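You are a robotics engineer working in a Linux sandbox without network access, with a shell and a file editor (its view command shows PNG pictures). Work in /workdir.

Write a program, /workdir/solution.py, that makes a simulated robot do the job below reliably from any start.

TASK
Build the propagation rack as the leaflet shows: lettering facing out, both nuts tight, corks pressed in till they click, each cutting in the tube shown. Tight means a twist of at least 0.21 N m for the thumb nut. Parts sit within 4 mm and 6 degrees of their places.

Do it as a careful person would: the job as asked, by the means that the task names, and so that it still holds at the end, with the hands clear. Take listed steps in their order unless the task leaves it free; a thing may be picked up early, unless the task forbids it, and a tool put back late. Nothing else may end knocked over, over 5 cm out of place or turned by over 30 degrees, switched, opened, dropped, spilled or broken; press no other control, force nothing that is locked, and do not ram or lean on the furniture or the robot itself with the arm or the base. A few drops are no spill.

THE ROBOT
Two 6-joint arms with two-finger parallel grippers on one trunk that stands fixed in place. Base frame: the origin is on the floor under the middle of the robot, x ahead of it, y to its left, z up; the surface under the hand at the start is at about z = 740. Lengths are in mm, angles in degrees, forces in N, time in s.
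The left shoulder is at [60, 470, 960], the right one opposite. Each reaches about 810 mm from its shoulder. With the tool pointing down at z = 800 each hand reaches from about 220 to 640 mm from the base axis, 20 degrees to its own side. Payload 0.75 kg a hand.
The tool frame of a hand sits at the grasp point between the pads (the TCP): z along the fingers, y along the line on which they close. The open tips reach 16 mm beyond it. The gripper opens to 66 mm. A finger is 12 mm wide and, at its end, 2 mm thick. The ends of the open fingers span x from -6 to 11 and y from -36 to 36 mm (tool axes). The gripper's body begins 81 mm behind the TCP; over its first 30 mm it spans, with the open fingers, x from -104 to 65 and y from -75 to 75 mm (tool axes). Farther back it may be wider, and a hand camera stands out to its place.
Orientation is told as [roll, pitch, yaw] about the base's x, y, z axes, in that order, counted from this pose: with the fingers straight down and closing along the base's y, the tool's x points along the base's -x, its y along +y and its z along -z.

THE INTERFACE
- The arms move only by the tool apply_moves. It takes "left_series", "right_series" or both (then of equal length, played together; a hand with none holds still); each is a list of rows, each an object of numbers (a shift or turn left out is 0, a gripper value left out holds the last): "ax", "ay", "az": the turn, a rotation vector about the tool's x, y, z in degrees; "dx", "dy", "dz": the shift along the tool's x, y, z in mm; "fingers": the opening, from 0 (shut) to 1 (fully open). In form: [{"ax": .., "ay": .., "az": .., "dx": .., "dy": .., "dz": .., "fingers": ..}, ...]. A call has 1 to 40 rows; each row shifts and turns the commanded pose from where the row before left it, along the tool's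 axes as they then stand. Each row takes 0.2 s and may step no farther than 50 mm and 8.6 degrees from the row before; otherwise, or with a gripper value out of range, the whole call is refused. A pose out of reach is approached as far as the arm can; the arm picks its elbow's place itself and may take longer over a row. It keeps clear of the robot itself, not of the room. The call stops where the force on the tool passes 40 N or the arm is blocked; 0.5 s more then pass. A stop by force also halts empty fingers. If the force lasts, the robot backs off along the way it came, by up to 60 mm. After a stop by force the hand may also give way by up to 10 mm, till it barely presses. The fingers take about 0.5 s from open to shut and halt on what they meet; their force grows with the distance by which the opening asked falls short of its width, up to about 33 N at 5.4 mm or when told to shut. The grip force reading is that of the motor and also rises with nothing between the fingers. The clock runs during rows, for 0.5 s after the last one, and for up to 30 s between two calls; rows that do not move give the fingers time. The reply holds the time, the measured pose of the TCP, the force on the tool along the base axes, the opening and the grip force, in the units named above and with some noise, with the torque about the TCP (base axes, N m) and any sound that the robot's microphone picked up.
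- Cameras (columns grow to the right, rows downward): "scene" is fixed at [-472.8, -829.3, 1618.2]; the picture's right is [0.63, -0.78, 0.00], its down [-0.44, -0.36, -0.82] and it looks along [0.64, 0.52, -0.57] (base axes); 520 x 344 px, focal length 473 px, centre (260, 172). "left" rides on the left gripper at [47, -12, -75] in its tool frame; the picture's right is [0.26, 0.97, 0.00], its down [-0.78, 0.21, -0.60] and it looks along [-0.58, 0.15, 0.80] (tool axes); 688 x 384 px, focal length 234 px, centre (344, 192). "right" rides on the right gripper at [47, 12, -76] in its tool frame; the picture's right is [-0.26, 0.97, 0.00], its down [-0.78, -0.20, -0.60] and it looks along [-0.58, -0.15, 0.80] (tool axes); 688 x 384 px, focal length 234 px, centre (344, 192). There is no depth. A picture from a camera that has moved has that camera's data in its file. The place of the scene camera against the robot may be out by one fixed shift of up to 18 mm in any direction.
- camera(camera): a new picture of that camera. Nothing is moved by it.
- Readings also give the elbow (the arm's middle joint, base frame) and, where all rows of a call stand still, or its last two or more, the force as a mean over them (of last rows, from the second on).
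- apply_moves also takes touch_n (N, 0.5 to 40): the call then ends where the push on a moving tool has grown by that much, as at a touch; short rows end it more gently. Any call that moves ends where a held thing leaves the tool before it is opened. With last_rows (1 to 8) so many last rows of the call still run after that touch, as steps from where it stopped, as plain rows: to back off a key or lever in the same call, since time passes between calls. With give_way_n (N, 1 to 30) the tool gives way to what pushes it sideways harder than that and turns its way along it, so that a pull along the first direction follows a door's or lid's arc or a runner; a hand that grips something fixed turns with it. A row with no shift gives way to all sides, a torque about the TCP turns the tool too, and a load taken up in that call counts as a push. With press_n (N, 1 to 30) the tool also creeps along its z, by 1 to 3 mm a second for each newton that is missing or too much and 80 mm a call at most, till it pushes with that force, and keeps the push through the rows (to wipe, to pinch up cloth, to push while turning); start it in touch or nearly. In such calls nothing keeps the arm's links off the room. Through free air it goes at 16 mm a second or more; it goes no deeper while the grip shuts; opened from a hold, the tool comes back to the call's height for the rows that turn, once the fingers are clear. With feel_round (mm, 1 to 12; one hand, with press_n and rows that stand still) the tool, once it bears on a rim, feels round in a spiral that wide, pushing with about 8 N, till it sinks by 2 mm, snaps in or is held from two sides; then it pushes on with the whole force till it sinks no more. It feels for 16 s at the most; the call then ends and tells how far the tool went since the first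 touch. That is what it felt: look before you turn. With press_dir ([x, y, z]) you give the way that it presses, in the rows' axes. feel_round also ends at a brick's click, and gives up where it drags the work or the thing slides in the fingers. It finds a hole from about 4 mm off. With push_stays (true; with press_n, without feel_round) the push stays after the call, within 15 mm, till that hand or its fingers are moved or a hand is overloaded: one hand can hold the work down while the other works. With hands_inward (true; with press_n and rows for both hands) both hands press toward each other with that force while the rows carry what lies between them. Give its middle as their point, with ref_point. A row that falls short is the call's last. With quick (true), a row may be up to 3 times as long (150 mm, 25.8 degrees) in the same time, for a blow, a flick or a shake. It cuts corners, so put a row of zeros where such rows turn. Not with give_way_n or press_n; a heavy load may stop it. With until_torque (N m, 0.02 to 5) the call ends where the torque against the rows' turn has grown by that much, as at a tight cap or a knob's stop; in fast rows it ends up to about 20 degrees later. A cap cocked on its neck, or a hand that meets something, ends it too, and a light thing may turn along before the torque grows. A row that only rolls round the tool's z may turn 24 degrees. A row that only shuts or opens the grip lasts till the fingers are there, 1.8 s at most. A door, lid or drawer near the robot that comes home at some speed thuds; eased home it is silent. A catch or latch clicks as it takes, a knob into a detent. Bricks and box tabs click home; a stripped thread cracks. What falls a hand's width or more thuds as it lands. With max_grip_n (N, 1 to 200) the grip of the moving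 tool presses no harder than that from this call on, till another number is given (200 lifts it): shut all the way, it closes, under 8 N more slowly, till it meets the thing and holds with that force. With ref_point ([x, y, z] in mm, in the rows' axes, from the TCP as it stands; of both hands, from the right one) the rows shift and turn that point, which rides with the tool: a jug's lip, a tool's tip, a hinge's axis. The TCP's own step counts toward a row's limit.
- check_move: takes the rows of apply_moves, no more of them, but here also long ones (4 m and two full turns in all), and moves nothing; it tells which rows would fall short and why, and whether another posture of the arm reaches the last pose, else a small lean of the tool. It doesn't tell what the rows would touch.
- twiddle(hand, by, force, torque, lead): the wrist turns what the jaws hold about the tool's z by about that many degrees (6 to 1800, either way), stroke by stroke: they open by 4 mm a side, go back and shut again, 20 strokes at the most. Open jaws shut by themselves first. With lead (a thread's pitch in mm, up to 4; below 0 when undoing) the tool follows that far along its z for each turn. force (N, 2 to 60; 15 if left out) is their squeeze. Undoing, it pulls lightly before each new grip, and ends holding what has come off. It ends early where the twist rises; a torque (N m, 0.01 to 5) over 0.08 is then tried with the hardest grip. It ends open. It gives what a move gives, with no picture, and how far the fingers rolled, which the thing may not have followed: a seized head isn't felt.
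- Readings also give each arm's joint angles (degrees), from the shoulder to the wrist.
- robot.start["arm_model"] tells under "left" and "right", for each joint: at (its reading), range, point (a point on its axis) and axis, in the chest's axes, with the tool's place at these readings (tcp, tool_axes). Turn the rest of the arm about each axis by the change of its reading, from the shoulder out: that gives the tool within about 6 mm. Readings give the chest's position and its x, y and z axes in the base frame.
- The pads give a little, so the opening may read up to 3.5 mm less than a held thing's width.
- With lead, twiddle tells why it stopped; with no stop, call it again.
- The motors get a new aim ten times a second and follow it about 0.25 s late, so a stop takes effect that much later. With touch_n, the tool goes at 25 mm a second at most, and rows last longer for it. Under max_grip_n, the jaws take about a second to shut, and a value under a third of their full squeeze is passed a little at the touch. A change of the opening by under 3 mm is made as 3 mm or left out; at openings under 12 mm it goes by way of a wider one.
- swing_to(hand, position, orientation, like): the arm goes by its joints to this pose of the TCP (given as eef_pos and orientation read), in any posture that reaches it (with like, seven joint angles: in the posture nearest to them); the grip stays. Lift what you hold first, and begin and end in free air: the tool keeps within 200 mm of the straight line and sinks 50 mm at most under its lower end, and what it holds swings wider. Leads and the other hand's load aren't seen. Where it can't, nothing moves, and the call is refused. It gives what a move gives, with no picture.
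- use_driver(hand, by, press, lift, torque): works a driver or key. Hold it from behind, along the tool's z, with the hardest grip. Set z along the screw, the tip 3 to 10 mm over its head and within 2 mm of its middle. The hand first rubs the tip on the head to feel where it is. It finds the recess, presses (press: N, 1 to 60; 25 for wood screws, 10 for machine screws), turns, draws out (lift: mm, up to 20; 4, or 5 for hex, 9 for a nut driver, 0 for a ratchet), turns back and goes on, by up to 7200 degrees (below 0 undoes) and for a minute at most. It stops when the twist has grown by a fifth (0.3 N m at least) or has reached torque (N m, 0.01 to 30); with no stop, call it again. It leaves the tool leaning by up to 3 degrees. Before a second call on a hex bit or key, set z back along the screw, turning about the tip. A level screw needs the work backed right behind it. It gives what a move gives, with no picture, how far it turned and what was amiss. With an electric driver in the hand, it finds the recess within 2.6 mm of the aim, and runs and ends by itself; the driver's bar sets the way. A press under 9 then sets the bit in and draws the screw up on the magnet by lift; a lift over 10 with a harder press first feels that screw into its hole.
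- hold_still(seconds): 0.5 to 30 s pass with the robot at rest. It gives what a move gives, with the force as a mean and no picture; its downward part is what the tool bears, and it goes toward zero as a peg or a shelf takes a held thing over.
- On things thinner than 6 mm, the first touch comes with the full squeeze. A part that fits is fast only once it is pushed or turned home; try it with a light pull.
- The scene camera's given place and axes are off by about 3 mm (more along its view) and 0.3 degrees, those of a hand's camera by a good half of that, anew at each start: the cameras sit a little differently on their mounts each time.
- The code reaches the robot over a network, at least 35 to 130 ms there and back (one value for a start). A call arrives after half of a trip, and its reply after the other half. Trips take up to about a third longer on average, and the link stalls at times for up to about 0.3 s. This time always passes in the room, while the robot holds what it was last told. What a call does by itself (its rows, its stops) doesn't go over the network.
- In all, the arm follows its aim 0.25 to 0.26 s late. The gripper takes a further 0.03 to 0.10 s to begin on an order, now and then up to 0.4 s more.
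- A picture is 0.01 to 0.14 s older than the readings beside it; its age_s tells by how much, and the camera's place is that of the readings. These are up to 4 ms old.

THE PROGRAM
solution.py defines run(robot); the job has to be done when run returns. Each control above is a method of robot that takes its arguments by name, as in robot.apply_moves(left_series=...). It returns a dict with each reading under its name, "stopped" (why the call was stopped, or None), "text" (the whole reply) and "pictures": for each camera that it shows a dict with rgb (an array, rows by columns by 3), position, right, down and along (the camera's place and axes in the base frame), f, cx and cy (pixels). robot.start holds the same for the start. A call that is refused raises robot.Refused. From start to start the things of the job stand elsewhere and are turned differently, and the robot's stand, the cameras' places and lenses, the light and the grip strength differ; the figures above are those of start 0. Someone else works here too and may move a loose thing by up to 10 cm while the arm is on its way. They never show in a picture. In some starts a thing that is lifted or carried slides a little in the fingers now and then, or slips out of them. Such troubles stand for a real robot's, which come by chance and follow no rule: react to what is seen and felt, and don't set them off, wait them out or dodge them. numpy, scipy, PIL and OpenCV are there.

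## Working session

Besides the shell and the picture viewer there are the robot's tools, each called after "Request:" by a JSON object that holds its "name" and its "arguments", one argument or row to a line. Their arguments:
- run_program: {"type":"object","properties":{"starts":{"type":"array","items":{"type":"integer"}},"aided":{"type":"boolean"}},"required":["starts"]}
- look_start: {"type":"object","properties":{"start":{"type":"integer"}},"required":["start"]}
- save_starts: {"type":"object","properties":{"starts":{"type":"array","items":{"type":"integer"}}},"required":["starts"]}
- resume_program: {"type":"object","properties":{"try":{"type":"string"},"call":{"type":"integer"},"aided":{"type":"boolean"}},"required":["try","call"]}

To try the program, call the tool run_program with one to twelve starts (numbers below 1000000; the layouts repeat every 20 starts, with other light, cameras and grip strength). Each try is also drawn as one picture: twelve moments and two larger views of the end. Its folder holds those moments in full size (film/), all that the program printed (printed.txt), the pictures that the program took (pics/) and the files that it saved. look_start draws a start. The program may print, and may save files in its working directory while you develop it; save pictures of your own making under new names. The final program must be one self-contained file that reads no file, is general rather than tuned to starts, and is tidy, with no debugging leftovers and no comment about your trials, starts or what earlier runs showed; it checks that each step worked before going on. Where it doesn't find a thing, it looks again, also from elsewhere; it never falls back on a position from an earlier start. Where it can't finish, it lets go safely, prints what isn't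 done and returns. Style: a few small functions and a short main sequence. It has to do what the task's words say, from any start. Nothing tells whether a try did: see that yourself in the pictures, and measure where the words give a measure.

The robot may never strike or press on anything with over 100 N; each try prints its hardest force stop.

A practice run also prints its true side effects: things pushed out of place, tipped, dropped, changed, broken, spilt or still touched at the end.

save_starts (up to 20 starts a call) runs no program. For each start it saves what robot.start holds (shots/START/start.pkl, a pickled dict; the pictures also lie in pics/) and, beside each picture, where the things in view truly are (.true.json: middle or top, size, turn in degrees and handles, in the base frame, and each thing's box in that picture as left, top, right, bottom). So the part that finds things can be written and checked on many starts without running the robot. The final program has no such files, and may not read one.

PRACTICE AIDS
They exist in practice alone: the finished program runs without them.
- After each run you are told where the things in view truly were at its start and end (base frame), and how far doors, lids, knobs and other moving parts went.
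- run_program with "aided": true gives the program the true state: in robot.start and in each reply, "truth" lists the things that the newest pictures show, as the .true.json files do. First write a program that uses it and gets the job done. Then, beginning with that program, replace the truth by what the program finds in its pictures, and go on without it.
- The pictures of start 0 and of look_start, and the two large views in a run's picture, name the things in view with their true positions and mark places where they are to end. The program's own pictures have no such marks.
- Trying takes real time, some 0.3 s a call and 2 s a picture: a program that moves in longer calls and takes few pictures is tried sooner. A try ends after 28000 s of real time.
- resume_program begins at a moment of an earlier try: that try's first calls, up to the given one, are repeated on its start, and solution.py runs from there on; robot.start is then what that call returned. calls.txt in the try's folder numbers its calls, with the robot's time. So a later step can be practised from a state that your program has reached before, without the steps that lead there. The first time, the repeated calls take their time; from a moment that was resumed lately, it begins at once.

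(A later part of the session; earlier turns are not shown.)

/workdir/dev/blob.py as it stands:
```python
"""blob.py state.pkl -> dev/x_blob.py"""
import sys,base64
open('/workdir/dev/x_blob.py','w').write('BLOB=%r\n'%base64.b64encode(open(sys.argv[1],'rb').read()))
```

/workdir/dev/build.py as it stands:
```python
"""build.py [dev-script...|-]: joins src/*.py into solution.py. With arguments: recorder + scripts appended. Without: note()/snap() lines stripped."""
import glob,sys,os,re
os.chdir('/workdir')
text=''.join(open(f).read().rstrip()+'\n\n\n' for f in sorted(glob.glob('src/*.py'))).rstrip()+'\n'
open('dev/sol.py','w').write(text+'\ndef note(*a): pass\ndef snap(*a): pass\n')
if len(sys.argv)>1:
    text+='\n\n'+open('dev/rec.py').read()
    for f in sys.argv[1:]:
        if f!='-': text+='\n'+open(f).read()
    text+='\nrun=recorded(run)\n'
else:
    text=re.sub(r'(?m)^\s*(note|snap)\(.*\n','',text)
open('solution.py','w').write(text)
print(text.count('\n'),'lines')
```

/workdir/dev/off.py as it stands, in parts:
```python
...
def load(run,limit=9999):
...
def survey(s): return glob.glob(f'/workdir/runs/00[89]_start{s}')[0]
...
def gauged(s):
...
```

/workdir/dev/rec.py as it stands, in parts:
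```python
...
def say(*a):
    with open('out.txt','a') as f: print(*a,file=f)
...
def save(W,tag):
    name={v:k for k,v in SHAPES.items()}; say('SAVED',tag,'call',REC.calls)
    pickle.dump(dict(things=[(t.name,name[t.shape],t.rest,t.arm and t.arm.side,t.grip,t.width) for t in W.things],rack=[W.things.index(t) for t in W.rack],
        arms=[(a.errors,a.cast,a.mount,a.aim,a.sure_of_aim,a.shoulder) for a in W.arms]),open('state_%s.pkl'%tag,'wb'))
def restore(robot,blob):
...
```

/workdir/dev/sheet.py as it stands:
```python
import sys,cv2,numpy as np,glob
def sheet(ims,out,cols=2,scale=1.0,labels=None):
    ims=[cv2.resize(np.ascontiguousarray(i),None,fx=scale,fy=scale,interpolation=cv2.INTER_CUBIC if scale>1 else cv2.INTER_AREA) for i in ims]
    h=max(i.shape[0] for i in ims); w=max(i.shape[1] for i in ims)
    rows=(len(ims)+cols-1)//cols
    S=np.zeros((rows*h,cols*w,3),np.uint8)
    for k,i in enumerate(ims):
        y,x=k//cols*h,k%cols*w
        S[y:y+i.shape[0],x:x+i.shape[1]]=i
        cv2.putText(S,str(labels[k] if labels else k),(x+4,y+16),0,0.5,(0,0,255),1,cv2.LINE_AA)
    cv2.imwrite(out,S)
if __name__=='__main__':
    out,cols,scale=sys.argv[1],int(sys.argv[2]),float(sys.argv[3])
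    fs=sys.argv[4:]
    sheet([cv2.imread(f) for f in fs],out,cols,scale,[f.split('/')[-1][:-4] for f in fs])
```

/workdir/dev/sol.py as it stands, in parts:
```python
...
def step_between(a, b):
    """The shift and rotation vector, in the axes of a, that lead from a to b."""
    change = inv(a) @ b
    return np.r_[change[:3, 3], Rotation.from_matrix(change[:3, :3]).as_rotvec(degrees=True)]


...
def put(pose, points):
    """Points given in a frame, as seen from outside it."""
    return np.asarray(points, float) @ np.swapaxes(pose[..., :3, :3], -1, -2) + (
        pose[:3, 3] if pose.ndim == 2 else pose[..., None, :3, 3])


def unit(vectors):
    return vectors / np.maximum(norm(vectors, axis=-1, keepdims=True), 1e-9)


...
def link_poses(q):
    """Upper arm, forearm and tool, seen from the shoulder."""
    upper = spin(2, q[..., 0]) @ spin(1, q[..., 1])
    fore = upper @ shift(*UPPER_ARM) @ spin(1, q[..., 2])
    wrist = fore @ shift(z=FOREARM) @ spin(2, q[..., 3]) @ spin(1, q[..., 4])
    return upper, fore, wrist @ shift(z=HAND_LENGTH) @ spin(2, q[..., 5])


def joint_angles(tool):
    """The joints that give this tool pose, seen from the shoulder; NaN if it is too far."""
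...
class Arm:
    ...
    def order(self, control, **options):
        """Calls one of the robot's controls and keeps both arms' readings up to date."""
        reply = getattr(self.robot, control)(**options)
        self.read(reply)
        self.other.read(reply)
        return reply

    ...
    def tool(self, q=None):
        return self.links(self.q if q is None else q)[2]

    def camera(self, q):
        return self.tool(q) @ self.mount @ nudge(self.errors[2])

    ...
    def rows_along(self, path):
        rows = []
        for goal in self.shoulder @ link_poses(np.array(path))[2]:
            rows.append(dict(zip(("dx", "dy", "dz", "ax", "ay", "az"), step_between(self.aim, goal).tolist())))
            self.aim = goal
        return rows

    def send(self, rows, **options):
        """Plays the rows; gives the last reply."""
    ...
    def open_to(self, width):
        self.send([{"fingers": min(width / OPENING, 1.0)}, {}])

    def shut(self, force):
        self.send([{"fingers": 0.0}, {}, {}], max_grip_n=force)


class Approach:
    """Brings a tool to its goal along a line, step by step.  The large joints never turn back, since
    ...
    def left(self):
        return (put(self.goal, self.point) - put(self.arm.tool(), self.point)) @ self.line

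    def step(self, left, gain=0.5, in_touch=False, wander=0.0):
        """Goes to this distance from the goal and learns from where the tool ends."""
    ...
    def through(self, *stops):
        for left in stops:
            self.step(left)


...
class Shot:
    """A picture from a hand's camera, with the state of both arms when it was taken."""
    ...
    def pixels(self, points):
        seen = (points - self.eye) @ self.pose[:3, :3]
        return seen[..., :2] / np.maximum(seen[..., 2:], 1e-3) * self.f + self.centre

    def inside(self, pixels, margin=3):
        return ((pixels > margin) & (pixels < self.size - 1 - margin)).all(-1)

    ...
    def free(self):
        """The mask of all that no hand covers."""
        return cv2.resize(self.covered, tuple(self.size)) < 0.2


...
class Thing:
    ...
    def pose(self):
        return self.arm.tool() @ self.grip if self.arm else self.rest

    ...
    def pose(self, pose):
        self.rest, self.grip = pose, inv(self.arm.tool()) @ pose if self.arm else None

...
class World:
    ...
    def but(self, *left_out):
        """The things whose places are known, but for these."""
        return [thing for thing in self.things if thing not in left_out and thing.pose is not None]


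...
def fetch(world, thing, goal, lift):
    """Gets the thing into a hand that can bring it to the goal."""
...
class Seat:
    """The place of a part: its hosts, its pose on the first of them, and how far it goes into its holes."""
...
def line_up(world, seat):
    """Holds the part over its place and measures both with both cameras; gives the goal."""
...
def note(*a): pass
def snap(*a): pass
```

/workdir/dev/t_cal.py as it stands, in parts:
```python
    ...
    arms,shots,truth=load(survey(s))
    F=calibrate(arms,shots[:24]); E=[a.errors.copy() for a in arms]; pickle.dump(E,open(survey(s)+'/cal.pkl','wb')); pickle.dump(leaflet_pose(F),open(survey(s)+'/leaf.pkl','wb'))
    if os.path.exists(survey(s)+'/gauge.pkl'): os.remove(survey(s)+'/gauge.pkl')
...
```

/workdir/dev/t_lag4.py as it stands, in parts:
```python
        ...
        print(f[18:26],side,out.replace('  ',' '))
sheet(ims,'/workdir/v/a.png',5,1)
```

```bash
cd /workdir; export OMP_NUM_THREADS=1 OPENBLAS_NUM_THREADS=1; cat > dev/t_leafpic.py <<'E'
from off import *
ims=[]
for s in map(int,sys.argv[1:]):
    arms,shots,truth=gauged(s)
    P=pickle.load(open(survey(s)+'/leaf.pkl','rb'))
    k=2.0
    g=np.stack(np.meshgrid(np.arange(-215,215,1/k),np.arange(320,0,-1/k),[0.],indexing='xy'),-1)[:,:,0]
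    pts=put(P,g.reshape(-1,3)); best=np.zeros(len(pts)); im=np.zeros((len(pts),3),'u1')
    for h in shots:
        px=h.pixels(pts); ok=h.inside(px); d=norm(pts-h.eye,axis=1); c=abs((unit(h.eye-pts)@P[:3,2]))
        w=ok*c/d; i=np.flatnonzero(ok); w[i]*=h.free()[px[i,1].astype(int),px[i,0].astype(int)]
        col=cv2.remap(h.rgb,px.reshape(g.shape[:2]+(2,)).astype('f4'),None,cv2.INTER_CUBIC).reshape(-1,3)
        m=w>best; im[m]=np.clip(col[m]*(220/h.white),0,255); best[m]=w[m]
    ims.append(im.reshape(g.shape[:2]+(3,))[:,:,::-1])
cv2.imwrite('/workdir/v/a.png',np.hstack(ims))
E
python3 dev/t_leafpic.py 0 11
```

```text
(no output)
```

View /workdir/v/a.png

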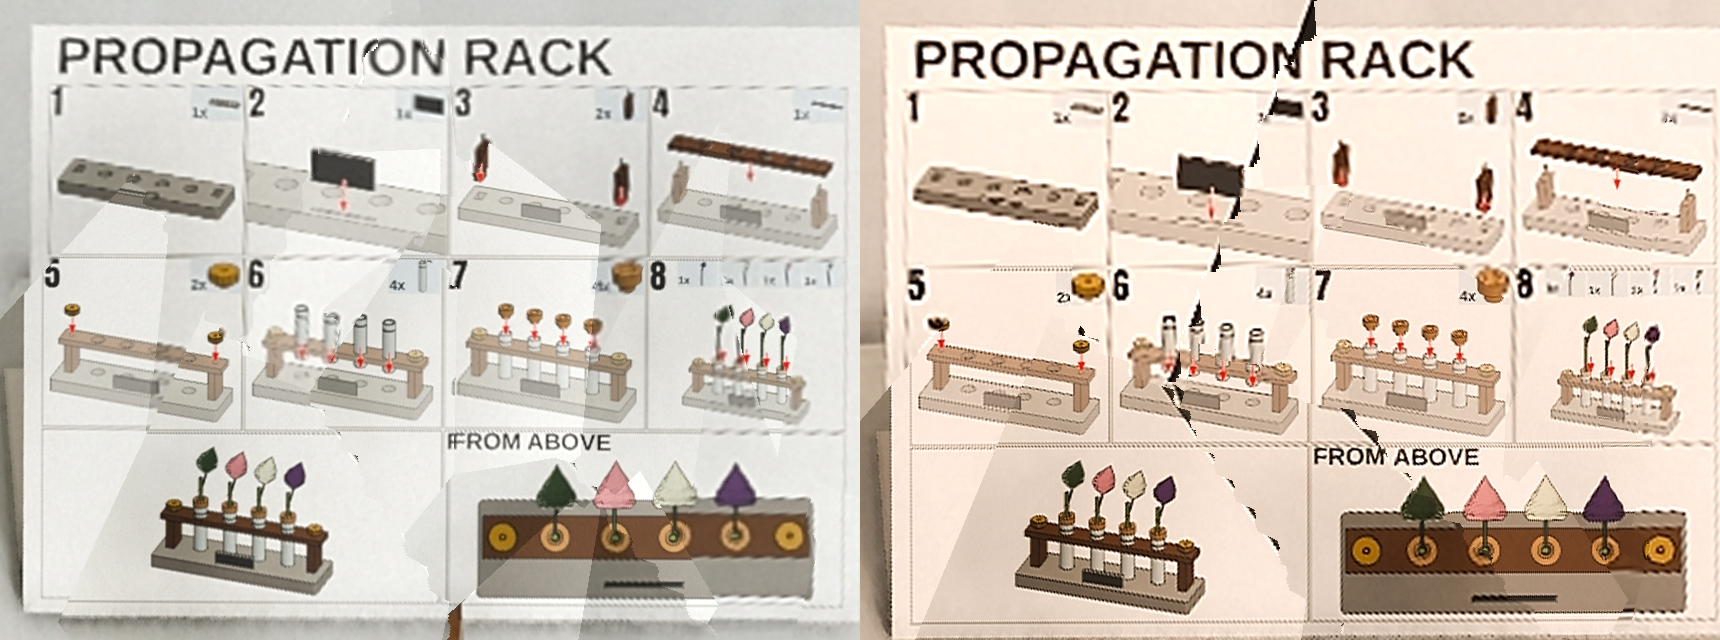

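```bash
cd /workdir; export OMP_NUM_THREADS=1 OPENBLAS_NUM_THREADS=1; cat > dev/t_leafpic.py <<'E'
from off import *
ims=[]
for s in range(20):
    arms,shots,truth=gauged(s)
    P=pickle.load(open(survey(s)+'/leaf.pkl','rb'))
    k=0.9
    g=np.stack(np.meshgrid(np.arange(-20,230,1/k),np.arange(125,5,-1/k),[0.],indexing='xy'),-1)[:,:,0]
    pts=put(P,g.reshape(-1,3)); best=np.zeros(len(pts)); im=np.zeros((len(pts),3),'u1')
    for h in shots:
        px=h.pixels(pts); ok=h.inside(px); d=norm(pts-h.eye,axis=1); c=abs((unit(h.eye-pts)@P[:3,2]))
        w=ok*c/d; i=np.flatnonzero(ok); w[i]*=h.free()[px[i,1].astype(int),px[i,0].astype(int)]
        col=cv2.remap(h.rgb,px.reshape(g.shape[:2]+(2,)).astype('f4'),None,cv2.INTER_CUBIC).reshape(-1,3)
        m=w>best; im[m]=np.clip(col[m]/h.arm.cast*(220/h.white),0,255); best[m]=w[m]
    ims.append(im.reshape(g.shape[:2]+(3,))[:,:,::-1])
cv2.imwrite('/workdir/v/a.png',np.vstack([np.hstack(ims[i:i+5]) for i in range(0,20,5)]))
E
python3 dev/t_leafpic.py
```

```text
(no output)
```

View /workdir/v/a.png

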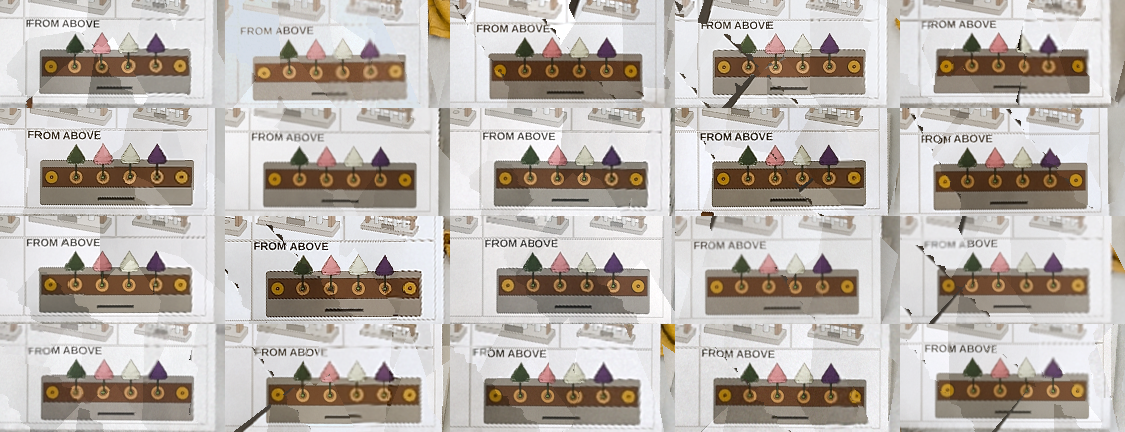

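```bash
cd /workdir; export OMP_NUM_THREADS=1 OPENBLAS_NUM_THREADS=1; python3 dev/blob.py runs/020_start7/state_5.pkl; cat > dev/x_2.py <<'E'
def run(robot):
    W=restore(robot,BLOB); N=lambda n:[t for t in W.things if t.name==n]; base=N('base')[0]
    ups=sorted(N('upright'),key=lambda t:-t.pose[1,3])
    seat=Seat(N('nut')[0],[ups[0]],(0,0,72),[10],6); part=seat.part
    fetch(W,part,seat.goal(),30); arm=part.arm
    goal=line_up(W,seat); save(W,'n0')
    tip=put(part.grip,[0,0,0]); way=Approach(arm,goal@inv(part.grip),-Z,tip,15)
    way.through(23,18,15,12.5)
    for k in range(5):
        way.step(way.left()-4,0.25,True); note('left',way.left(),REC.log[-1][2])
    snap('on',[Shot(arm.other),Shot(arm)],W.but(),put(goal,[0,0,10]),30); save(W,'n1')
    for k in range(4):
        r=arm.order('twiddle',hand=arm.side,by=720,force=15,torque=0.3,lead=1.0); say(r['text'])
        note(step_between(goal,part.pose))
        snap('tw',[Shot(arm.other),Shot(arm)],W.but(),put(goal,[0,0,10]),30)
E
python3 dev/build.py dev/x_blob.py dev/x_2.py
```

```text
1548 lines
```

Request:
{"name": "resume_program", "arguments": {
  "try": "020_start7",
  "call": 266,
  "aided": true
}}

```text
start 7: the program ran to its end; ended at 676 s after 56 calls; force stops 0; side effects: pr rail is still touched; picture: runs/021_start7/film.png
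truly, at the start (base frame, mm): rack base middle [397.0, -58.0, 753.0], turned -93.0 degrees; rack rail middle [271.0, -88.0, 746.0], turned -85.0 degrees; name plate middle [285.0, 255.0, 770.0], turned -90.0 degrees; rack upright middle [445.0, 305.0, 798.0], turned -90.0 degrees; rack upright middle [445.0, 205.0, 798.0], turned -90.0 degrees; rooting tube middle [279.0, -320.0, 804.0], turned -88.0 degrees; green cutting middle [403.0, -427.0, 845.0], turned -88.0 degrees; rooting tube middle [281.0, -376.0, 804.0], turned -88.0 degrees; pink cutting middle [399.0, -315.0, 845.0], turned -88.0 degrees; rooting tube middle [283.0, -432.0, 804.0], turned -88.0 degrees; white cutting middle [405.0, -483.0, 845.0], turned -88.0 degrees; rooting tube middle [286.0, -488.0, 804.0], turned -88.0 degrees; purple cutting middle [401.0, -371.0, 845.0], turned -88.0 degrees; thumb nut middle [380.0, 262.0, 757.0], turned 93.0 degrees; thumb nut middle [393.0, 182.0, 757.0], turned -102.0 degrees; bored cork middle [335.0, 336.0, 760.0], turned -90.0 degrees
truly, at the end (base frame, mm): rack base middle [397.0, -58.0, 753.0], turned -93.0 degrees; rack rail middle [401.0, -68.0, 841.0], turned -90.0 degrees; name plate middle [361.0, -57.0, 772.0], turned -93.0 degrees; rack upright middle [399.0, 76.0, 816.0], turned -91.0 degrees; rack upright middle [401.0, -208.0, 801.0], turned -93.0 degrees; green cutting middle [403.0, -427.0, 845.0], turned -88.0 degrees; pink cutting middle [399.0, -315.0, 845.0], turned -88.0 degrees; rooting tube middle [283.0, -432.0, 804.0], turned -88.0 degrees; white cutting middle [405.0, -483.0, 845.0], turned -88.0 degrees; rooting tube middle [286.0, -488.0, 804.0], turned -88.0 degrees; purple cutting middle [401.0, -371.0, 845.0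], turned -88.0 degrees; thumb nut middle [400.0, 77.0, 868.0], turned 127.0 degrees; thumb nut middle [393.0, 182.0, 757.0], turned -102.0 degrees; bored cork middle [335.0, 336.0, 760.0], turned -90.0 degrees; bored cork middle [335.0, 282.0, 760.0], turned -90.0 degrees; bored cork middle [335.0, 228.0, 760.0], turned -90.0 degrees
```

```bash
cd /workdir; grep -v "^     \|^right\|^chest\|^left_elb\|^left_joint" runs/021_start7/out.txt | cut -c1-330; ls runs/021_start7/snap; python3 dev/vs.py runs/021_start7/snap/*.png; cat dev/vs.py
```

```text
  plan nut 2.28 inf
  together 
  together 
take nut left lean 5.02 width 30.0
    stop 32 [-2.92  1.77 -5.42] 0.05
    stop 20 [ 1.39 -0.1  -1.3 ] 0.05
    stop 10 [ 3.92 -1.35  1.05] -0.04
    stop 4 [ 1.5   0.04 -0.48] -0.15
    stop 0 [ 1.63 -0.73  0.41] -0.05
  shut [-1.7  -0.4  -0.56  0.32  0.33 -0.05] 28.4
  together 
  slid? [ 0.83  0.32  0.1  -0.01 -4.86  0.01] 0.65
SAVED n0 call 23
    stop 23 [-0.25 -3.12 -2.86] 0.2
    stop 18 [-0.58 -0.93 -3.42] 0.21
    stop 15 [-0.77  1.14 -3.25] 0.12
    stop 12.5 [-1.29  1.96 -2.82] 0.12
    stop 5.68 [ 1.3  -1.12  3.52] 0.11
left 9.2 |  t509
    stop 5.2 [ 1.84 -1.63  3.07] 0.11
left 8.28 |  t511
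    stop 4.28 [ 1.74 -1.93  3.8 ] 0.01
left 8.08 |  t512
    stop 4.08 [ 1.08 -0.41  2.83] 0.01
left 6.91 |  t513
    stop 2.91 [ 1.07 -0.31  3.9 ] 0.01
left 6.81 |  t515
SAVED n1 call 36
time: 546.0
left_eef_pos: [414.5, 82.6, 868.0]
left_orientation: [0.2, 0.2, 161.5]
left_contact_force: [6.1, -6.3, 1.7]
left_torque: [0.09, 0.08, 0.13]
left_gripper_width: 29.3
left_gripper_force: 12.6
fingers rolled: 114.0
strokes: 4
stopped: the arm has no room for the strokes
[  3.4    1.52   5.92   0.21   0.32 -60.01]
time: 573.6
left_eef_pos: [414.9, 82.5, 867.6]
left_orientation: [-0.2, 0.5, 137.1]
left_contact_force: [-3.7, 4.2, -0.6]
left_torque: [-0.09, 0.01, 0.04]
left_gripper_width: 28.6
left_gripper_force: 12.6
fingers rolled: 3.0
strokes: 3
stopped: the arm has no room for the strokes
[  4.17   0.29   5.52   0.36   0.1  -84.41]
time: 600.3
left_eef_pos: [415.4, 81.9, 864.4]
left_orientation: [-1.2, 1.1, 136.5]
left_contact_force: [5.1, -5.1, 0.3]
left_torque: [-0.03, 0.09, 0.06]
left_gripper_width: 28.6
left_gripper_force: 13.0
fingers rolled: 3.0
strokes: 3
stopped: the arm has no room for the strokes
[  5.22   0.41   2.34   1.64   0.11 -85.  ]
time: 673.5
left_eef_pos: [427.1, 97.6, 853.3]
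left_orientation: [-0.9, 3.4, -141.4]
left_contact_force: [0.8, 0.8, 1.4]
left_mean force: [0.3, 1.01, 1.7]
left_torque: [0.08, 0.12, -0.06]
left_gripper_width: 0.0
left_gripper_force: 22.2
fingers rolled: 93.0
strokes: 3
stopped: the grip shut on nothing
[ 3.19 24.53 -8.4   4.4   0.76 -2.88]
cpu 3.6 calls 56
001_take_nut.png
002_up_nut.png
003_on.png
004_tw.png
005_tw.png
006_tw.png
007_tw.png
"""vs.py out files...: stacks pictures vertically"""
import sys,cv2,numpy as np
ims=[cv2.imread(f) for f in sys.argv[2:]]; w=max(i.shape[1] for i in ims)
cv2.imwrite(sys.argv[1],np.vstack([np.pad(i,((0,3),(0,w-i.shape[1]),(0,0))) for i in ims]))
```

View /workdir/v/a.png

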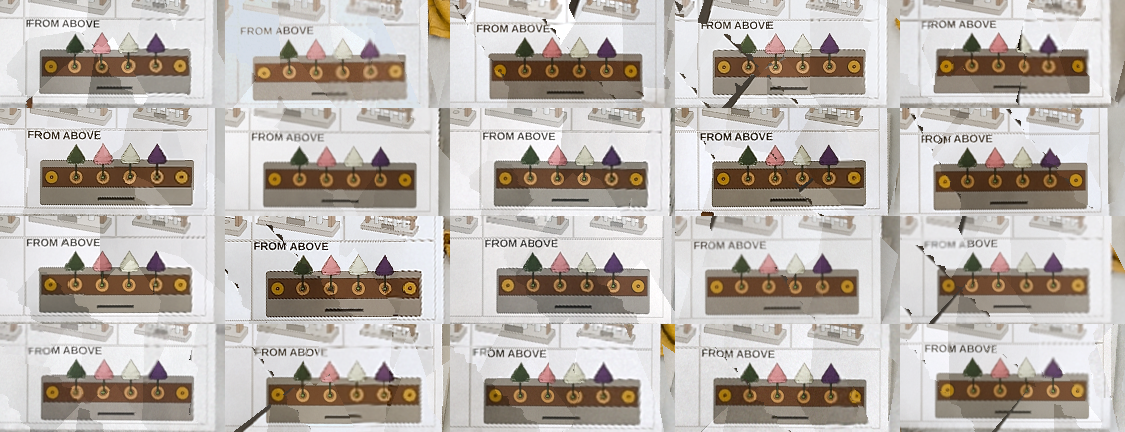

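```bash
cd /workdir; python3 - <<'E'
import cv2,numpy as np,glob
f=sorted(glob.glob('runs/021_start7/snap/*.png'))[1:]
ims=[cv2.imread(x) for x in f]
cv2.imwrite('v/a.png',np.vstack([np.hstack(ims[i:i+2]) for i in (0,2,4)]))
E
cat > dev/vs.py <<'E'
"""vs.py [per-row] files...: tiles pictures into v/a.png"""
import sys,cv2,numpy as np
a=sys.argv[1:]; n=int(a.pop(0)) if a[0].isdigit() else 1
ims=[cv2.imread(f) for f in a]; h=max(i.shape[0] for i in ims)
rows=[np.hstack([np.pad(i,((0,h-i.shape[0]+3),(0,6),(0,0))) for i in ims[k:k+n]]) for k in range(0,len(ims),n)]; w=max(r.shape[1] for r in rows)
cv2.imwrite('/workdir/v/a.png',np.vstack([np.pad(r,((0,0),(0,w-r.shape[1]),(0,0))) for r in rows]))
E
```

```text
(no output)
```

View /workdir/v/a.png

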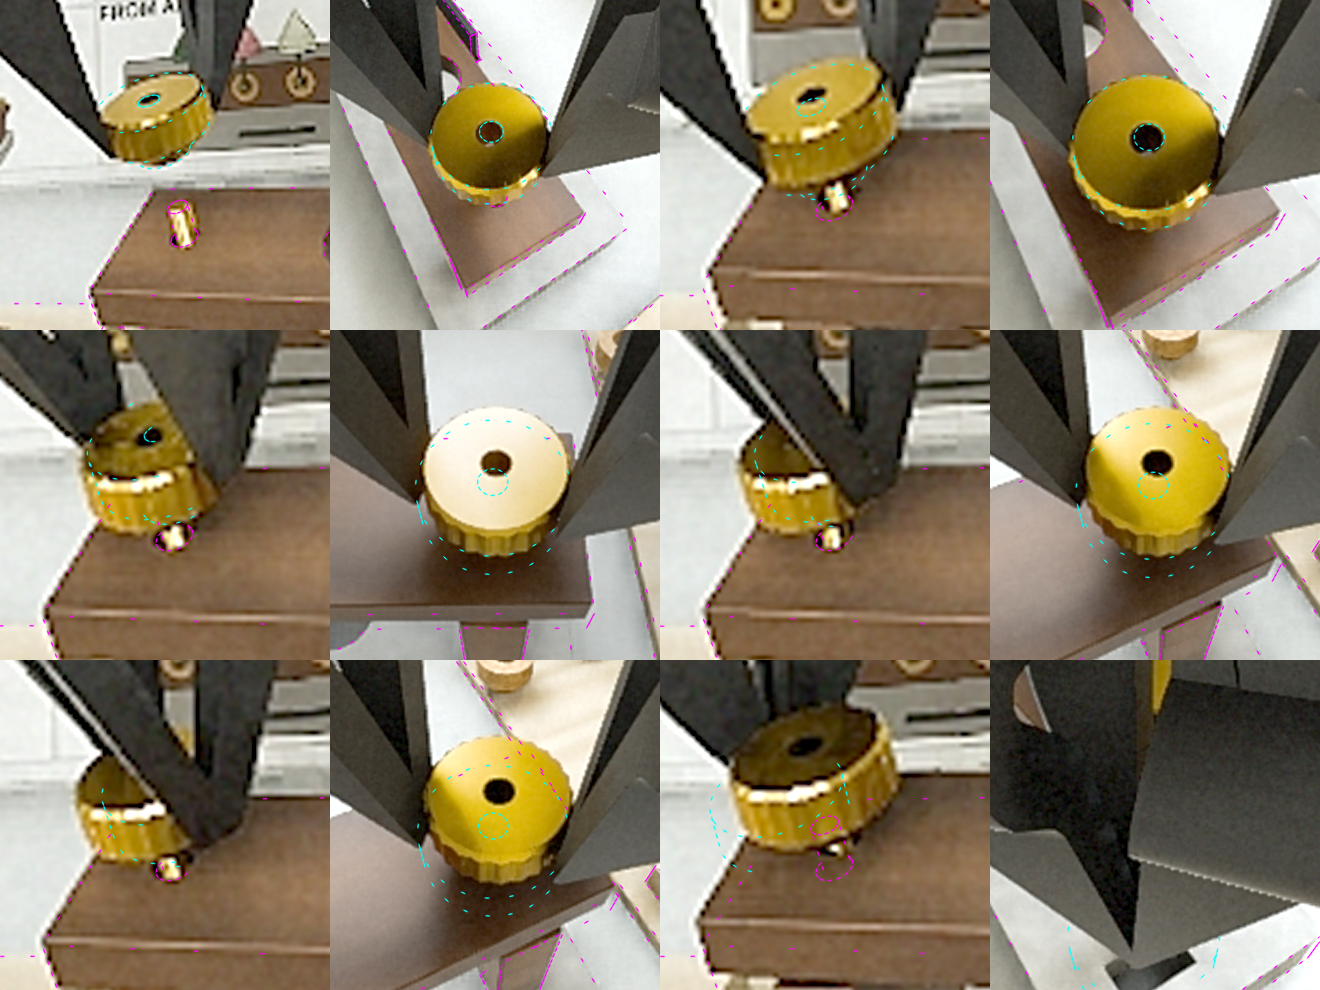

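```bash
cd /workdir; export OMP_NUM_THREADS=1 OPENBLAS_NUM_THREADS=1; head -5 runs/021_start7/calls.txt; grep -n twiddle runs/021_start7/calls.txt; grep "left_joint" runs/021_start7/out.txt; python3 - <<'E'
import pickle
L=pickle.load(open('runs/021_start7/rec.pkl','rb'))
for i,(n,k,r) in enumerate(L):
    if i in(23,32,36): print(i,n,r.get('left_joint angles'),r.get('left_gripper_force'))
    if n=='camera' and i>20:
        print(i,[(t['name'],t['centre'],t['yaw'],t['tilt']) for t in r['truth'] if t['name'] in('thumb nut',)])
print([t for t in L[-1][2]['truth']][:3])
E
```

```text
1 0.8 s swing_to
2 3.1 s apply_moves
3 3.9 s swing_to
4 6.1 s apply_moves
5 7.1 s hold_still
303:303 546.0 s twiddle
308:308 573.6 s twiddle
313:313 600.3 s twiddle
318:318 673.5 s twiddle
left_joint angles: [47.5, 39.5, 0.0, 67.2, 0.0, 73.0, -151.0]
left_joint angles: [47.6, 39.4, 0.0, 67.3, -0.3, 72.7, -175.2]
left_joint angles: [48.0, 39.4, 0.0, 68.0, -1.4, 71.6, -175.1]
left_joint angles: [46.7, 40.7, 0.0, 68.0, -3.7, 72.0, -93.6]
21 [('thumb nut', [417.0, 85.0, 874.0], -33.0, 5), ('thumb nut', [393.0, 182.0, 757.0], -102.0, 0)]
23 camera None None
23 [('thumb nut', [417.0, 86.0, 873.0], -33.0, 5), ('thumb nut', [393.0, 182.0, 757.0], -102.0, 0)]
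32 apply_moves [47.9, 39.1, 0.0, 67.6, 0.1, 72.2, -90.7] 33.2
34 [('thumb nut', [417.0, 85.0, 854.0], -33.0, 5), ('thumb nut', [393.0, 182.0, 757.0], -102.0, 0)]
36 camera None None
36 [('thumb nut', [417.0, 85.0, 854.0], -33.0, 5), ('thumb nut', [393.0, 182.0, 757.0], -102.0, 0)]
39 [('thumb nut', [415.0, 86.0, 853.0], -145.0, 0), ('thumb nut', [393.0, 182.0, 757.0], -102.0, 0)]
41 [('thumb nut', [415.0, 86.0, 853.0], -145.0, 0), ('thumb nut', [393.0, 182.0, 757.0], -102.0, 0)]
44 [('thumb nut', [415.0, 86.0, 853.0], -146.0, 0), ('thumb nut', [393.0, 182.0, 757.0], -102.0, 0)]
46 [('thumb nut', [415.0, 86.0, 853.0], -146.0, 0), ('thumb nut', [393.0, 182.0, 757.0], -102.0, 0)]
49 [('thumb nut', [415.0, 87.0, 853.0], -146.0, 0), ('thumb nut', [393.0, 182.0, 757.0], -102.0, 0)]
51 [('thumb nut', [415.0, 87.0, 853.0], -146.0, 0), ('thumb nut', [393.0, 182.0, 757.0], -102.0, 0)]
54 [('thumb nut', [400.0, 77.0, 868.0], 127.0, 1), ('thumb nut', [393.0, 182.0, 757.0], -102.0, 0)]
56 [('thumb nut', [400.0, 77.0, 868.0], 127.0, 1), ('thumb nut', [393.0, 182.0, 757.0], -102.0, 0)]
[{'name': 'rack base', 'centre': [397.0, -58.0, 753.0], 'size': [340.0, 100.0, 27.0], 'yaw': -93.0, 'tilt': 0, 'foot_top_z': [740.0, 767.0]}, {'name': 'rack rail', 'centre': [401.0, -68.0, 841.0], 'size': [330.0, 44.0, 12.0], 'yaw': -90.0, 'tilt': 3, 'foot_top_z': [827.0, 856.0]}, {'name': 'name plate', 'centre': [361.0, -57.0, 772.0], 'size': [80.0, 5.0, 42.0], 'yaw': -93.0, 'tilt': 0, 'foot_top_z': [751.0, 793.0]}]
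```

```bash
cd /workdir; export OMP_NUM_THREADS=1 OPENBLAS_NUM_THREADS=1; python3 dev/blob.py runs/021_start7/state_n1.pkl; cat > dev/x_2.py <<'E'
def nuts():
    r=REC.camera(camera='right'); return [(t['centre'],t['yaw'],t['tilt']) for t in r['truth'] if t['name'] in('thumb nut','rack base')][:2]
def roll(arm,to,step=20,**o):
    q=joint_angles(inv(arm.shoulder)@arm.aim); g=q.copy(); g[5]=to
    return arm.send(arm.rows_along(np.linspace(q,g,int(abs(to-q[5])/step)+2)[1:]),**o)
def run(robot):
    W=restore(robot,BLOB); arm=W.arms[0]; part=arm.held; t0=arm.tool()
    def log(tag,r): note(tag,'q6',arm.q[5],'aim',joint_angles(inv(arm.shoulder)@arm.aim)[5],'d',arm.tool()[:3,3]-t0[:3,3],'T',r['left_torque'],'F',r['left_contact_force'],'w',arm.width,r['left_gripper_force'],r)
    log('first',roll(arm,160)); say(nuts())
    for k in range(9):
        arm.open_to(40); log('back',roll(arm,-160)); arm.shut(10)
        for to in(-80,0,80,160):
            r=roll(arm,to,12,until_torque=0.25); log('  turn',r)
            if r['stopped']: break
        say(nuts())
        if r['stopped']: break
    snap('tw',[Shot(arm.other),Shot(arm)],W.but(),put(t0,[0,0,10]),30); save(W,'n2')
E
python3 dev/build.py dev/x_blob.py dev/x_2.py
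```

```text
1550 lines
```

Request:
{"name": "resume_program", "arguments": {
  "try": "021_start7",
  "call": 302,
  "aided": true
}}

```text
start 7: the program ran to its end; ended at 643 s after 68 calls; force stops 0; side effects: pr nut0 is still touched; picture: runs/022_start7/film.png
truly, at the start (base frame, mm): rack base middle [397.0, -58.0, 753.0], turned -93.0 degrees; rack rail middle [271.0, -88.0, 746.0], turned -85.0 degrees; name plate middle [285.0, 255.0, 770.0], turned -90.0 degrees; rack upright middle [445.0, 305.0, 798.0], turned -90.0 degrees; rack upright middle [445.0, 205.0, 798.0], turned -90.0 degrees; rooting tube middle [279.0, -320.0, 804.0], turned -88.0 degrees; green cutting middle [403.0, -427.0, 845.0], turned -88.0 degrees; rooting tube middle [281.0, -376.0, 804.0], turned -88.0 degrees; pink cutting middle [399.0, -315.0, 845.0], turned -88.0 degrees; rooting tube middle [283.0, -432.0, 804.0], turned -88.0 degrees; white cutting middle [405.0, -483.0, 845.0], turned -88.0 degrees; rooting tube middle [286.0, -488.0, 804.0], turned -88.0 degrees; purple cutting middle [401.0, -371.0, 845.0], turned -88.0 degrees; thumb nut middle [380.0, 262.0, 757.0], turned 93.0 degrees; thumb nut middle [393.0, 182.0, 757.0], turned -102.0 degrees; bored cork middle [335.0, 336.0, 760.0], turned -90.0 degrees
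truly, at the end (base frame, mm): rack base middle [397.0, -58.0, 753.0], turned -93.0 degrees; rack rail middle [417.0, -59.0, 835.0], turned -92.0 degrees; name plate middle [361.0, -57.0, 772.0], turned -93.0 degrees; rack upright middle [420.0, 86.0, 803.0], turned -94.0 degrees; rack upright middle [406.0, -204.0, 803.0], turned -93.0 degrees; green cutting middle [403.0, -427.0, 845.0], turned -88.0 degrees; pink cutting middle [399.0, -315.0, 845.0], turned -88.0 degrees; rooting tube middle [283.0, -432.0, 804.0], turned -88.0 degrees; white cutting middle [405.0, -483.0, 845.0], turned -88.0 degrees; rooting tube middle [286.0, -488.0, 804.0], turned -88.0 degrees; purple cutting middle [401.0, -371.0, 845.0], turned -88.0 degrees; thumb nut middle [425.0, 86.0, 849.0], turned -102.0 degrees; thumb nut middle [393.0, 182.0, 757.0], turned -102.0 degrees; bored cork middle [335.0, 336.0, 760.0], turned -90.0 degrees; bored cork middle [335.0, 282.0, 760.0], turned -90.0 degrees; bored cork middle [335.0, 228.0, 760.0], turned -90.0 degrees
```

```bash
cd /workdir; cut -c1-260 runs/022_start7/out.txt
```

```text
first q6 159.6 aim 160.0 d [ 1.18  1.1  -0.2 ] T [0.0, -0.11, 0.16] F [-0.9, 0.6, 5.5] w 28.4 33.2 |  t518
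[([397.0, -58.0, 753.0], -93.0, 0), ([419.0, 82.0, 854.0], -102.0, 3)]
back q6 -159.05 aim -160.0 d [-0.95  2.1  -5.15] T [0.12, 0.03, -0.06] F [-1.5, 1.4, 2.7] w 40.5 0.0 |  t524
  turn q6 -80.42 aim -80.0 d [-0.46  3.   -5.45] T [0.17, 0.12, 0.12] F [-3.5, 2.9, 1.9] w 29.5 9.2 |  t528
  turn q6 -0.36 aim 0.0 d [ 0.13  4.1  -5.55] T [0.11, 0.06, 0.16] F [-0.6, 0.7, 1.4] w 29.5 9.1 |  t530
  turn q6 79.51 aim 80.0 d [ 0.63  3.91 -5.76] T [0.17, 0.1, 0.1] F [1.1, -1.5, 1.6] w 29.5 9.6 |  t532
  turn q6 159.75 aim 160.0 d [ 0.83  3.71 -5.86] T [0.15, 0.04, 0.14] F [0.4, -2.0, 1.7] w 29.5 8.7 |  t534
[([397.0, -58.0, 753.0], -93.0, 0), ([415.0, 86.0, 852.0], -61.0, 0)]
back q6 -159.05 aim -160.0 d [ 0.64  2.41 -6.27] T [0.1, 0.01, -0.08] F [4.1, -4.1, 2.8] w 39.6 0.0 |  t539
  turn q6 -79.97 aim -80.0 d [-0.37  3.   -6.25] T [0.08, 0.06, 0.11] F [0.0, 1.7, 1.3] w 29.0 8.3 |  t543
  turn q6 -0.21 aim 0.0 d [ 0.13  3.41 -6.55] T [-0.01, 0.0, 0.14] F [-1.4, 1.6, 0.6] w 28.8 7.4 |  t545
  turn q6 80.06 aim 80.0 d [ 0.72  4.21 -6.75] T [0.16, 0.14, 0.13] F [-0.5, 0.5, 1.1] w 28.6 9.2 |  t547
  turn q6 159.94 aim 160.0 d [ 1.43  3.31 -6.86] T [0.14, 0.08, 0.16] F [5.6, -5.0, 2.4] w 28.6 9.3 |  t549
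[([397.0, -58.0, 753.0], -93.0, 0), ([415.0, 87.0, 851.0], -14.0, 0)]
back q6 -159.33 aim -160.0 d [-0.57  3.9  -6.43] T [0.01, 0.01, -0.09] F [-7.5, 7.4, 0.3] w 39.6 0.0 |  t555
  turn q6 -79.95 aim -80.0 d [ 0.43  3.31 -6.85] T [0.2, 0.16, 0.12] F [5.2, -5.0, 1.3] w 29.5 9.7 |  t559
  turn q6 -0.07 aim 0.0 d [ 0.62  3.8  -6.95] T [0.16, 0.06, 0.11] F [4.3, -3.5, 1.4] w 29.5 9.4 |  t561
  turn q6 79.91 aim 80.0 d [ 0.72  4.01 -7.15] T [0.05, 0.05, 0.1] F [-1.8, 1.1, 0.7] w 29.5 10.0 |  t563
  turn q6 160.0 aim 160.0 d [ 0.82  4.01 -7.25] T [0.1, 0.11, 0.19] F [-0.5, -0.3, 0.5] w 29.5 9.4 |  t565
[([397.0, -58.0, 753.0], -93.0, 0), ([415.0, 87.0, 850.0], 27.0, 0)]
back q6 -159.03 aim -160.0 d [ 0.53  3.01 -7.65] T [0.1, 0.02, -0.1] F [0.1, -0.9, 0.4] w 40.5 0.0 |  t570
  turn q6 -80.13 aim -80.0 d [ 0.72  3.71 -7.75] T [0.19, 0.15, 0.11] F [4.4, -4.4, 1.5] w 29.5 9.2 |  t575
  turn q6 -0.02 aim 0.0 d [ 0.72  4.01 -7.75] T [0.14, 0.06, 0.12] F [0.6, 0.1, 0.3] w 29.5 8.9 |  t577
  turn q6 80.03 aim 80.0 d [ 0.61  4.21 -7.94] T [-0.2, -0.18, 0.13] F [-4.0, 3.8, -0.4] w 29.5 9.3 |  t579
  turn q6 159.87 aim 160.0 d [ 0.32  4.41 -7.83] T [0.05, 0.05, 0.14] F [0.0, -0.2, 0.8] w 29.5 7.9 |  t581
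[([397.0, -58.0, 753.0], -93.0, 0), ([415.0, 87.0, 850.0], 70.0, 0)]
back q6 -159.03 aim -160.0 d [-0.47  3.1  -7.94] T [0.02, 0.09, -0.08] F [-0.1, 1.4, 0.5] w 40.5 0.0 |  t586
  turn q6 -79.92 aim -80.0 d [-0.47  3.61 -8.03] T [-0.03, -0.08, 0.11] F [-2.4, 2.5, 0.5] w 28.8 8.9 |  t591
  turn q6 0.14 aim 0.0 d [-0.39  4.7  -7.82] T [-0.1, -0.13, 0.12] F [-6.5, 8.4, 0.6] w 28.8 8.3 |  t593
  turn q6 80.17 aim 80.0 d [ 0.62  4.21 -8.14] T [0.08, 0.02, 0.15] F [0.4, 0.2, -0.1] w 28.8 8.9 |  t594
  turn q6 160.18 aim 160.0 d [ 0.51  4.41 -8.23] T [-0.05, -0.07, 0.12] F [-4.6, 5.5, -0.1] w 28.6 8.6 |  t596
[([397.0, -58.0, 753.0], -93.0, 0), ([415.0, 87.0, 849.0], 109.0, 1)]
back q6 -158.46 aim -160.0 d [ 0.53  3.01 -8.05] T [0.12, 0.05, -0.07] F [4.4, -5.2, 0.2] w 39.6 0.1 |  t602
  turn q6 -80.06 aim -80.0 d [ 0.52  3.72 -8.34] T [0.01, -0.06, 0.11] F [0.5, 1.3, 0.1] w 29.7 9.3 |  t606
  turn q6 0.11 aim 0.0 d [ 0.52  4.21 -8.34] T [0.09, 0.01, 0.18] F [1.0, -0.3, -0.3] w 29.7 9.2 |  t608
  turn q6 80.3 aim 80.0 d [ 0.82  4.11 -8.44] T [0.09, 0.01, 0.11] F [1.1, -1.2, 0.3] w 29.7 9.1 |  t610
  turn q6 160.06 aim 160.0 d [ 0.42  4.11 -8.54] T [-0.07, -0.07, 0.12] F [-0.2, 1.0, 0.3] w 29.7 9.7 |  t612
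[([397.0, -58.0, 753.0], -93.0, 0), ([415.0, 87.0, 848.0], 150.0, 0)]
back q6 -158.69 aim -160.0 d [-0.28  3.61 -8.63] T [0.09, 0.08, -0.08] F [0.8, -0.3, -0.5] w 39.6 0.0 |  t617
  turn q6 -79.95 aim -80.0 d [ 0.52  4.01 -8.54] T [-0.02, -0.11, 0.09] F [-0.2, 0.3, 0.4] w 29.5 9.4 |  t622
  turn q6 0.47 aim 0.0 d [ 0.32  3.91 -8.34] T [-0.08, -0.06, 0.14] F [-2.4, 1.7, -1.2] w 29.3 8.9 |  t624
  turn q6 80.35 aim 80.0 d [ 0.52  4.01 -8.44] T [0.11, 0.02, 0.1] F [0.0, -1.0, -0.9] w 28.8 7.9 |  t626
  turn q6 160.12 aim 160.0 d [ 2.53  2.82 -6.98] T [-0.03, 0.1, 0.17] F [1.3, 0.0, 1.0] w 25.5 7.4 |  t628
[([397.0, -58.0, 753.0], -93.0, 0), ([408.0, 90.0, 849.0], -102.0, 5)]
back q6 -158.48 aim -160.0 d [ 1.03  2.71 -7.56] T [0.06, -0.01, -0.09] F [5.6, -4.8, 1.5] w 40.5 0.0 |  t634
  turn q6 -79.4 aim -80.0 d [-7.17 -3.5  -7.14] T [-0.04, -0.17, 0.16] F [-2.7, -0.5, -0.6] w 21.1 8.2 |  t639
  turn q6 -43.33 aim -43.33 d [-8.43  2.97 -4.85] T [-0.12, -0.08, -0.05] F [0.1, 1.6, 2.7] w 7.0 4.7 | stopped in row 4 (left hand): the held thing left the tool; the commanded pose is now the measured one t640
[([397.0, -58.0, 753.0], -93.0, 0), ([424.0, 86.0, 849.0], -103.0, 6)]
SAVED n2 call 68
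cpu 0.5 calls 68
```

```bash
cd /workdir; export OMP_NUM_THREADS=1 OPENBLAS_NUM_THREADS=1; grep -E " 62[0-9]\.[0-9] s" runs/022_start7/calls.txt; cat > dev/x_2.py <<'E'
def nuts():
    r=REC.camera(camera='right'); return [(t['centre'],t['yaw'],t['tilt']) for t in r['truth'] if t['name'] in('thumb nut','rack base')][:2]
def roll(arm,to,step=20,still=0,**o):
    q=joint_angles(inv(arm.shoulder)@arm.aim); g=q.copy(); g[5]=to
    return arm.send(arm.rows_along(np.linspace(q,g,int(abs(to-q[5])/step)+2)[1:])+[{}]*still,**o)
def run(robot):
    W=restore(robot,BLOB); arm=W.arms[0]; part=arm.held; t0=arm.tool()
    q=joint_angles(inv(arm.shoulder)@arm.aim); q[5]=0; arm.aim=arm.shoulder@link_poses(q)[2]
    def log(tag,r): note(tag,'q6',arm.q[5],'aim',joint_angles(inv(arm.shoulder)@arm.aim)[5],'d',arm.tool()[:3,3]-t0[:3,3],'T',r['left_torque'][2],'w',arm.width,r['left_gripper_force'],r['stopped'],nuts())
    arm.shut(200); log('60',roll(arm,60,10))
    for to in range(64,130,4):
        log('  turn',roll(arm,to,2,2))
E
python3 dev/build.py dev/x_blob.py dev/x_2.py
```

```text
356 621.5 s apply_moves
357 623.6 s apply_moves
358 625.6 s apply_moves
359 628.4 s apply_moves
360 628.4 s camera
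361 629.6 s apply_moves
1545 lines
```

Request:
{"name": "resume_program", "arguments": {
  "try": "022_start7",
  "call": 357,
  "aided": true
}}

```text
start 7: the program ran to its end; ended at 653 s after 37 calls; force stops 0; side effects: pr nut0 is still touched; picture: runs/023_start7/film.png
truly, at the start (base frame, mm): rack base middle [397.0, -58.0, 753.0], turned -93.0 degrees; rack rail middle [271.0, -88.0, 746.0], turned -85.0 degrees; name plate middle [285.0, 255.0, 770.0], turned -90.0 degrees; rack upright middle [445.0, 305.0, 798.0], turned -90.0 degrees; rack upright middle [445.0, 205.0, 798.0], turned -90.0 degrees; rooting tube middle [279.0, -320.0, 804.0], turned -88.0 degrees; green cutting middle [403.0, -427.0, 845.0], turned -88.0 degrees; rooting tube middle [281.0, -376.0, 804.0], turned -88.0 degrees; pink cutting middle [399.0, -315.0, 845.0], turned -88.0 degrees; rooting tube middle [283.0, -432.0, 804.0], turned -88.0 degrees; white cutting middle [405.0, -483.0, 845.0], turned -88.0 degrees; rooting tube middle [286.0, -488.0, 804.0], turned -88.0 degrees; purple cutting middle [401.0, -371.0, 845.0], turned -88.0 degrees; thumb nut middle [380.0, 262.0, 757.0], turned 93.0 degrees; thumb nut middle [393.0, 182.0, 757.0], turned -102.0 degrees; bored cork middle [335.0, 336.0, 760.0], turned -90.0 degrees
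truly, at the end (base frame, mm): rack base middle [397.0, -58.0, 753.0], turned -93.0 degrees; rack rail middle [405.0, -57.0, 834.0], turned -93.0 degrees; name plate middle [361.0, -57.0, 772.0], turned -93.0 degrees; rack upright middle [415.0, 87.0, 801.0], turned -95.0 degrees; rack upright middle [400.0, -203.0, 802.0], turned -93.0 degrees; rooting tube middle [279.0, -320.0, 804.0], turned -88.0 degrees; green cutting middle [403.0, -427.0, 845.0], turned -88.0 degrees; pink cutting middle [399.0, -315.0, 845.0], turned -88.0 degrees; rooting tube middle [283.0, -432.0, 804.0], turned -88.0 degrees; white cutting middle [405.0, -483.0, 845.0], turned -88.0 degrees; rooting tube middle [286.0, -488.0, 804.0], turned -88.0 degrees; purple cutting middle [401.0, -371.0, 845.0], turned -88.0 degrees; thumb nut middle [414.0, 87.0, 847.0], turned -116.0 degrees; thumb nut middle [393.0, 182.0, 757.0], turned -102.0 degrees; bored cork middle [335.0, 336.0, 760.0], turned -90.0 degrees; bored cork middle [335.0, 282.0, 760.0], turned -90.0 degrees
```

```bash
cd /workdir; cut -c1-260 runs/023_start7/out.txt
```

```text
60 q6 60.39 aim 60.0 d [ 0.8   0.   -0.11] T 0.08 w 28.6 31.4 None [([397.0, -58.0, 753.0], -93.0, 0), ([415.0, 86.0, 847.0], -66.0, 0)]
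  turn q6 64.19 aim 64.0 d [ 1.   -0.09 -0.41] T 0.16 w 28.4 30.3 None [([397.0, -58.0, 753.0], -93.0, 0), ([415.0, 86.0, 847.0], -70.0, 0)]
  turn q6 68.37 aim 68.0 d [ 0.89 -0.1  -0.31] T 0.09 w 28.4 30.3 None [([397.0, -58.0, 753.0], -93.0, 0), ([415.0, 86.0, 847.0], -74.0, 0)]
  turn q6 72.7 aim 72.0 d [ 0.7  -0.1  -0.31] T 0.11 w 28.4 30.5 None [([397.0, -58.0, 753.0], -93.0, 0), ([415.0, 86.0, 847.0], -78.0, 0)]
  turn q6 76.81 aim 76.0 d [ 0.7  -0.2  -0.31] T 0.14 w 28.4 30.8 None [([397.0, -58.0, 753.0], -93.0, 0), ([415.0, 86.0, 847.0], -82.0, 0)]
  turn q6 80.33 aim 80.0 d [ 0.7  -0.2  -0.41] T 0.15 w 28.4 31.1 None [([397.0, -58.0, 753.0], -93.0, 0), ([415.0, 86.0, 847.0], -86.0, 0)]
  turn q6 84.53 aim 84.0 d [ 0.6  -0.3  -0.21] T 0.18 w 28.4 31.3 None [([397.0, -58.0, 753.0], -93.0, 0), ([415.0, 86.0, 847.0], -90.0, 0)]
  turn q6 88.28 aim 88.0 d [ 0.6  -0.3  -0.21] T 0.22 w 28.4 30.4 None [([397.0, -58.0, 753.0], -93.0, 0), ([415.0, 86.0, 847.0], -93.0, 0)]
  turn q6 91.9 aim 92.0 d [ 0.7  -0.3  -0.31] T 0.2 w 28.4 30.5 None [([397.0, -58.0, 753.0], -93.0, 0), ([415.0, 86.0, 847.0], -96.0, 0)]
  turn q6 95.81 aim 96.0 d [ 0.5  -0.1  -0.21] T 0.27 w 28.4 30.3 None [([397.0, -58.0, 753.0], -93.0, 0), ([415.0, 86.0, 847.0], -99.0, 0)]
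  turn q6 99.72 aim 100.0 d [ 0.5  -0.3  -0.31] T 0.35 w 28.4 30.4 None [([397.0, -58.0, 753.0], -93.0, 0), ([415.0, 86.0, 847.0], -102.0, 0)]
  turn q6 103.78 aim 104.0 d [ 0.6  -0.3  -0.31] T 0.33 w 28.4 30.3 None [([397.0, -58.0, 753.0], -93.0, 0), ([415.0, 86.0, 847.0], -106.0, 0)]
  turn q6 107.59 aim 108.0 d [ 0.4  -0.1  -0.21] T 0.49 w 28.4 30.3 None [([397.0, -58.0, 753.0], -93.0, 0), ([415.0, 87.0, 847.0], -108.0, 0)]
  turn q6 111.54 aim 112.0 d [ 0.69  0.   -0.21] T 0.49 w 28.4 30.3 None [([397.0, -58.0, 753.0], -93.0, 0), ([415.0, 87.0, 847.0], -111.0, 0)]
  turn q6 115.44 aim 116.0 d [ 0.99  0.3  -0.21] T 0.53 w 28.4 31.1 None [([397.0, -58.0, 753.0], -93.0, 0), ([415.0, 87.0, 847.0], -114.0, 0)]
  turn q6 119.77 aim 120.0 d [ 0.79  0.4  -0.1 ] T 0.51 w 28.6 31.4 None [([397.0, -58.0, 753.0], -93.0, 0), ([415.0, 87.0, 847.0], -116.0, 0)]
  turn q6 123.81 aim 124.0 d [ 1.38  0.89 -0.11] T 0.48 w 28.8 31.8 None [([397.0, -58.0, 753.0], -93.0, 0), ([414.0, 87.0, 847.0], -116.0, 1)]
  turn q6 127.7 aim 128.0 d [1.78 0.9  0.09] T 0.46 w 28.8 32.1 None [([397.0, -58.0, 753.0], -93.0, 0), ([414.0, 87.0, 847.0], -116.0, 1)]
cpu 0.2 calls 37
```

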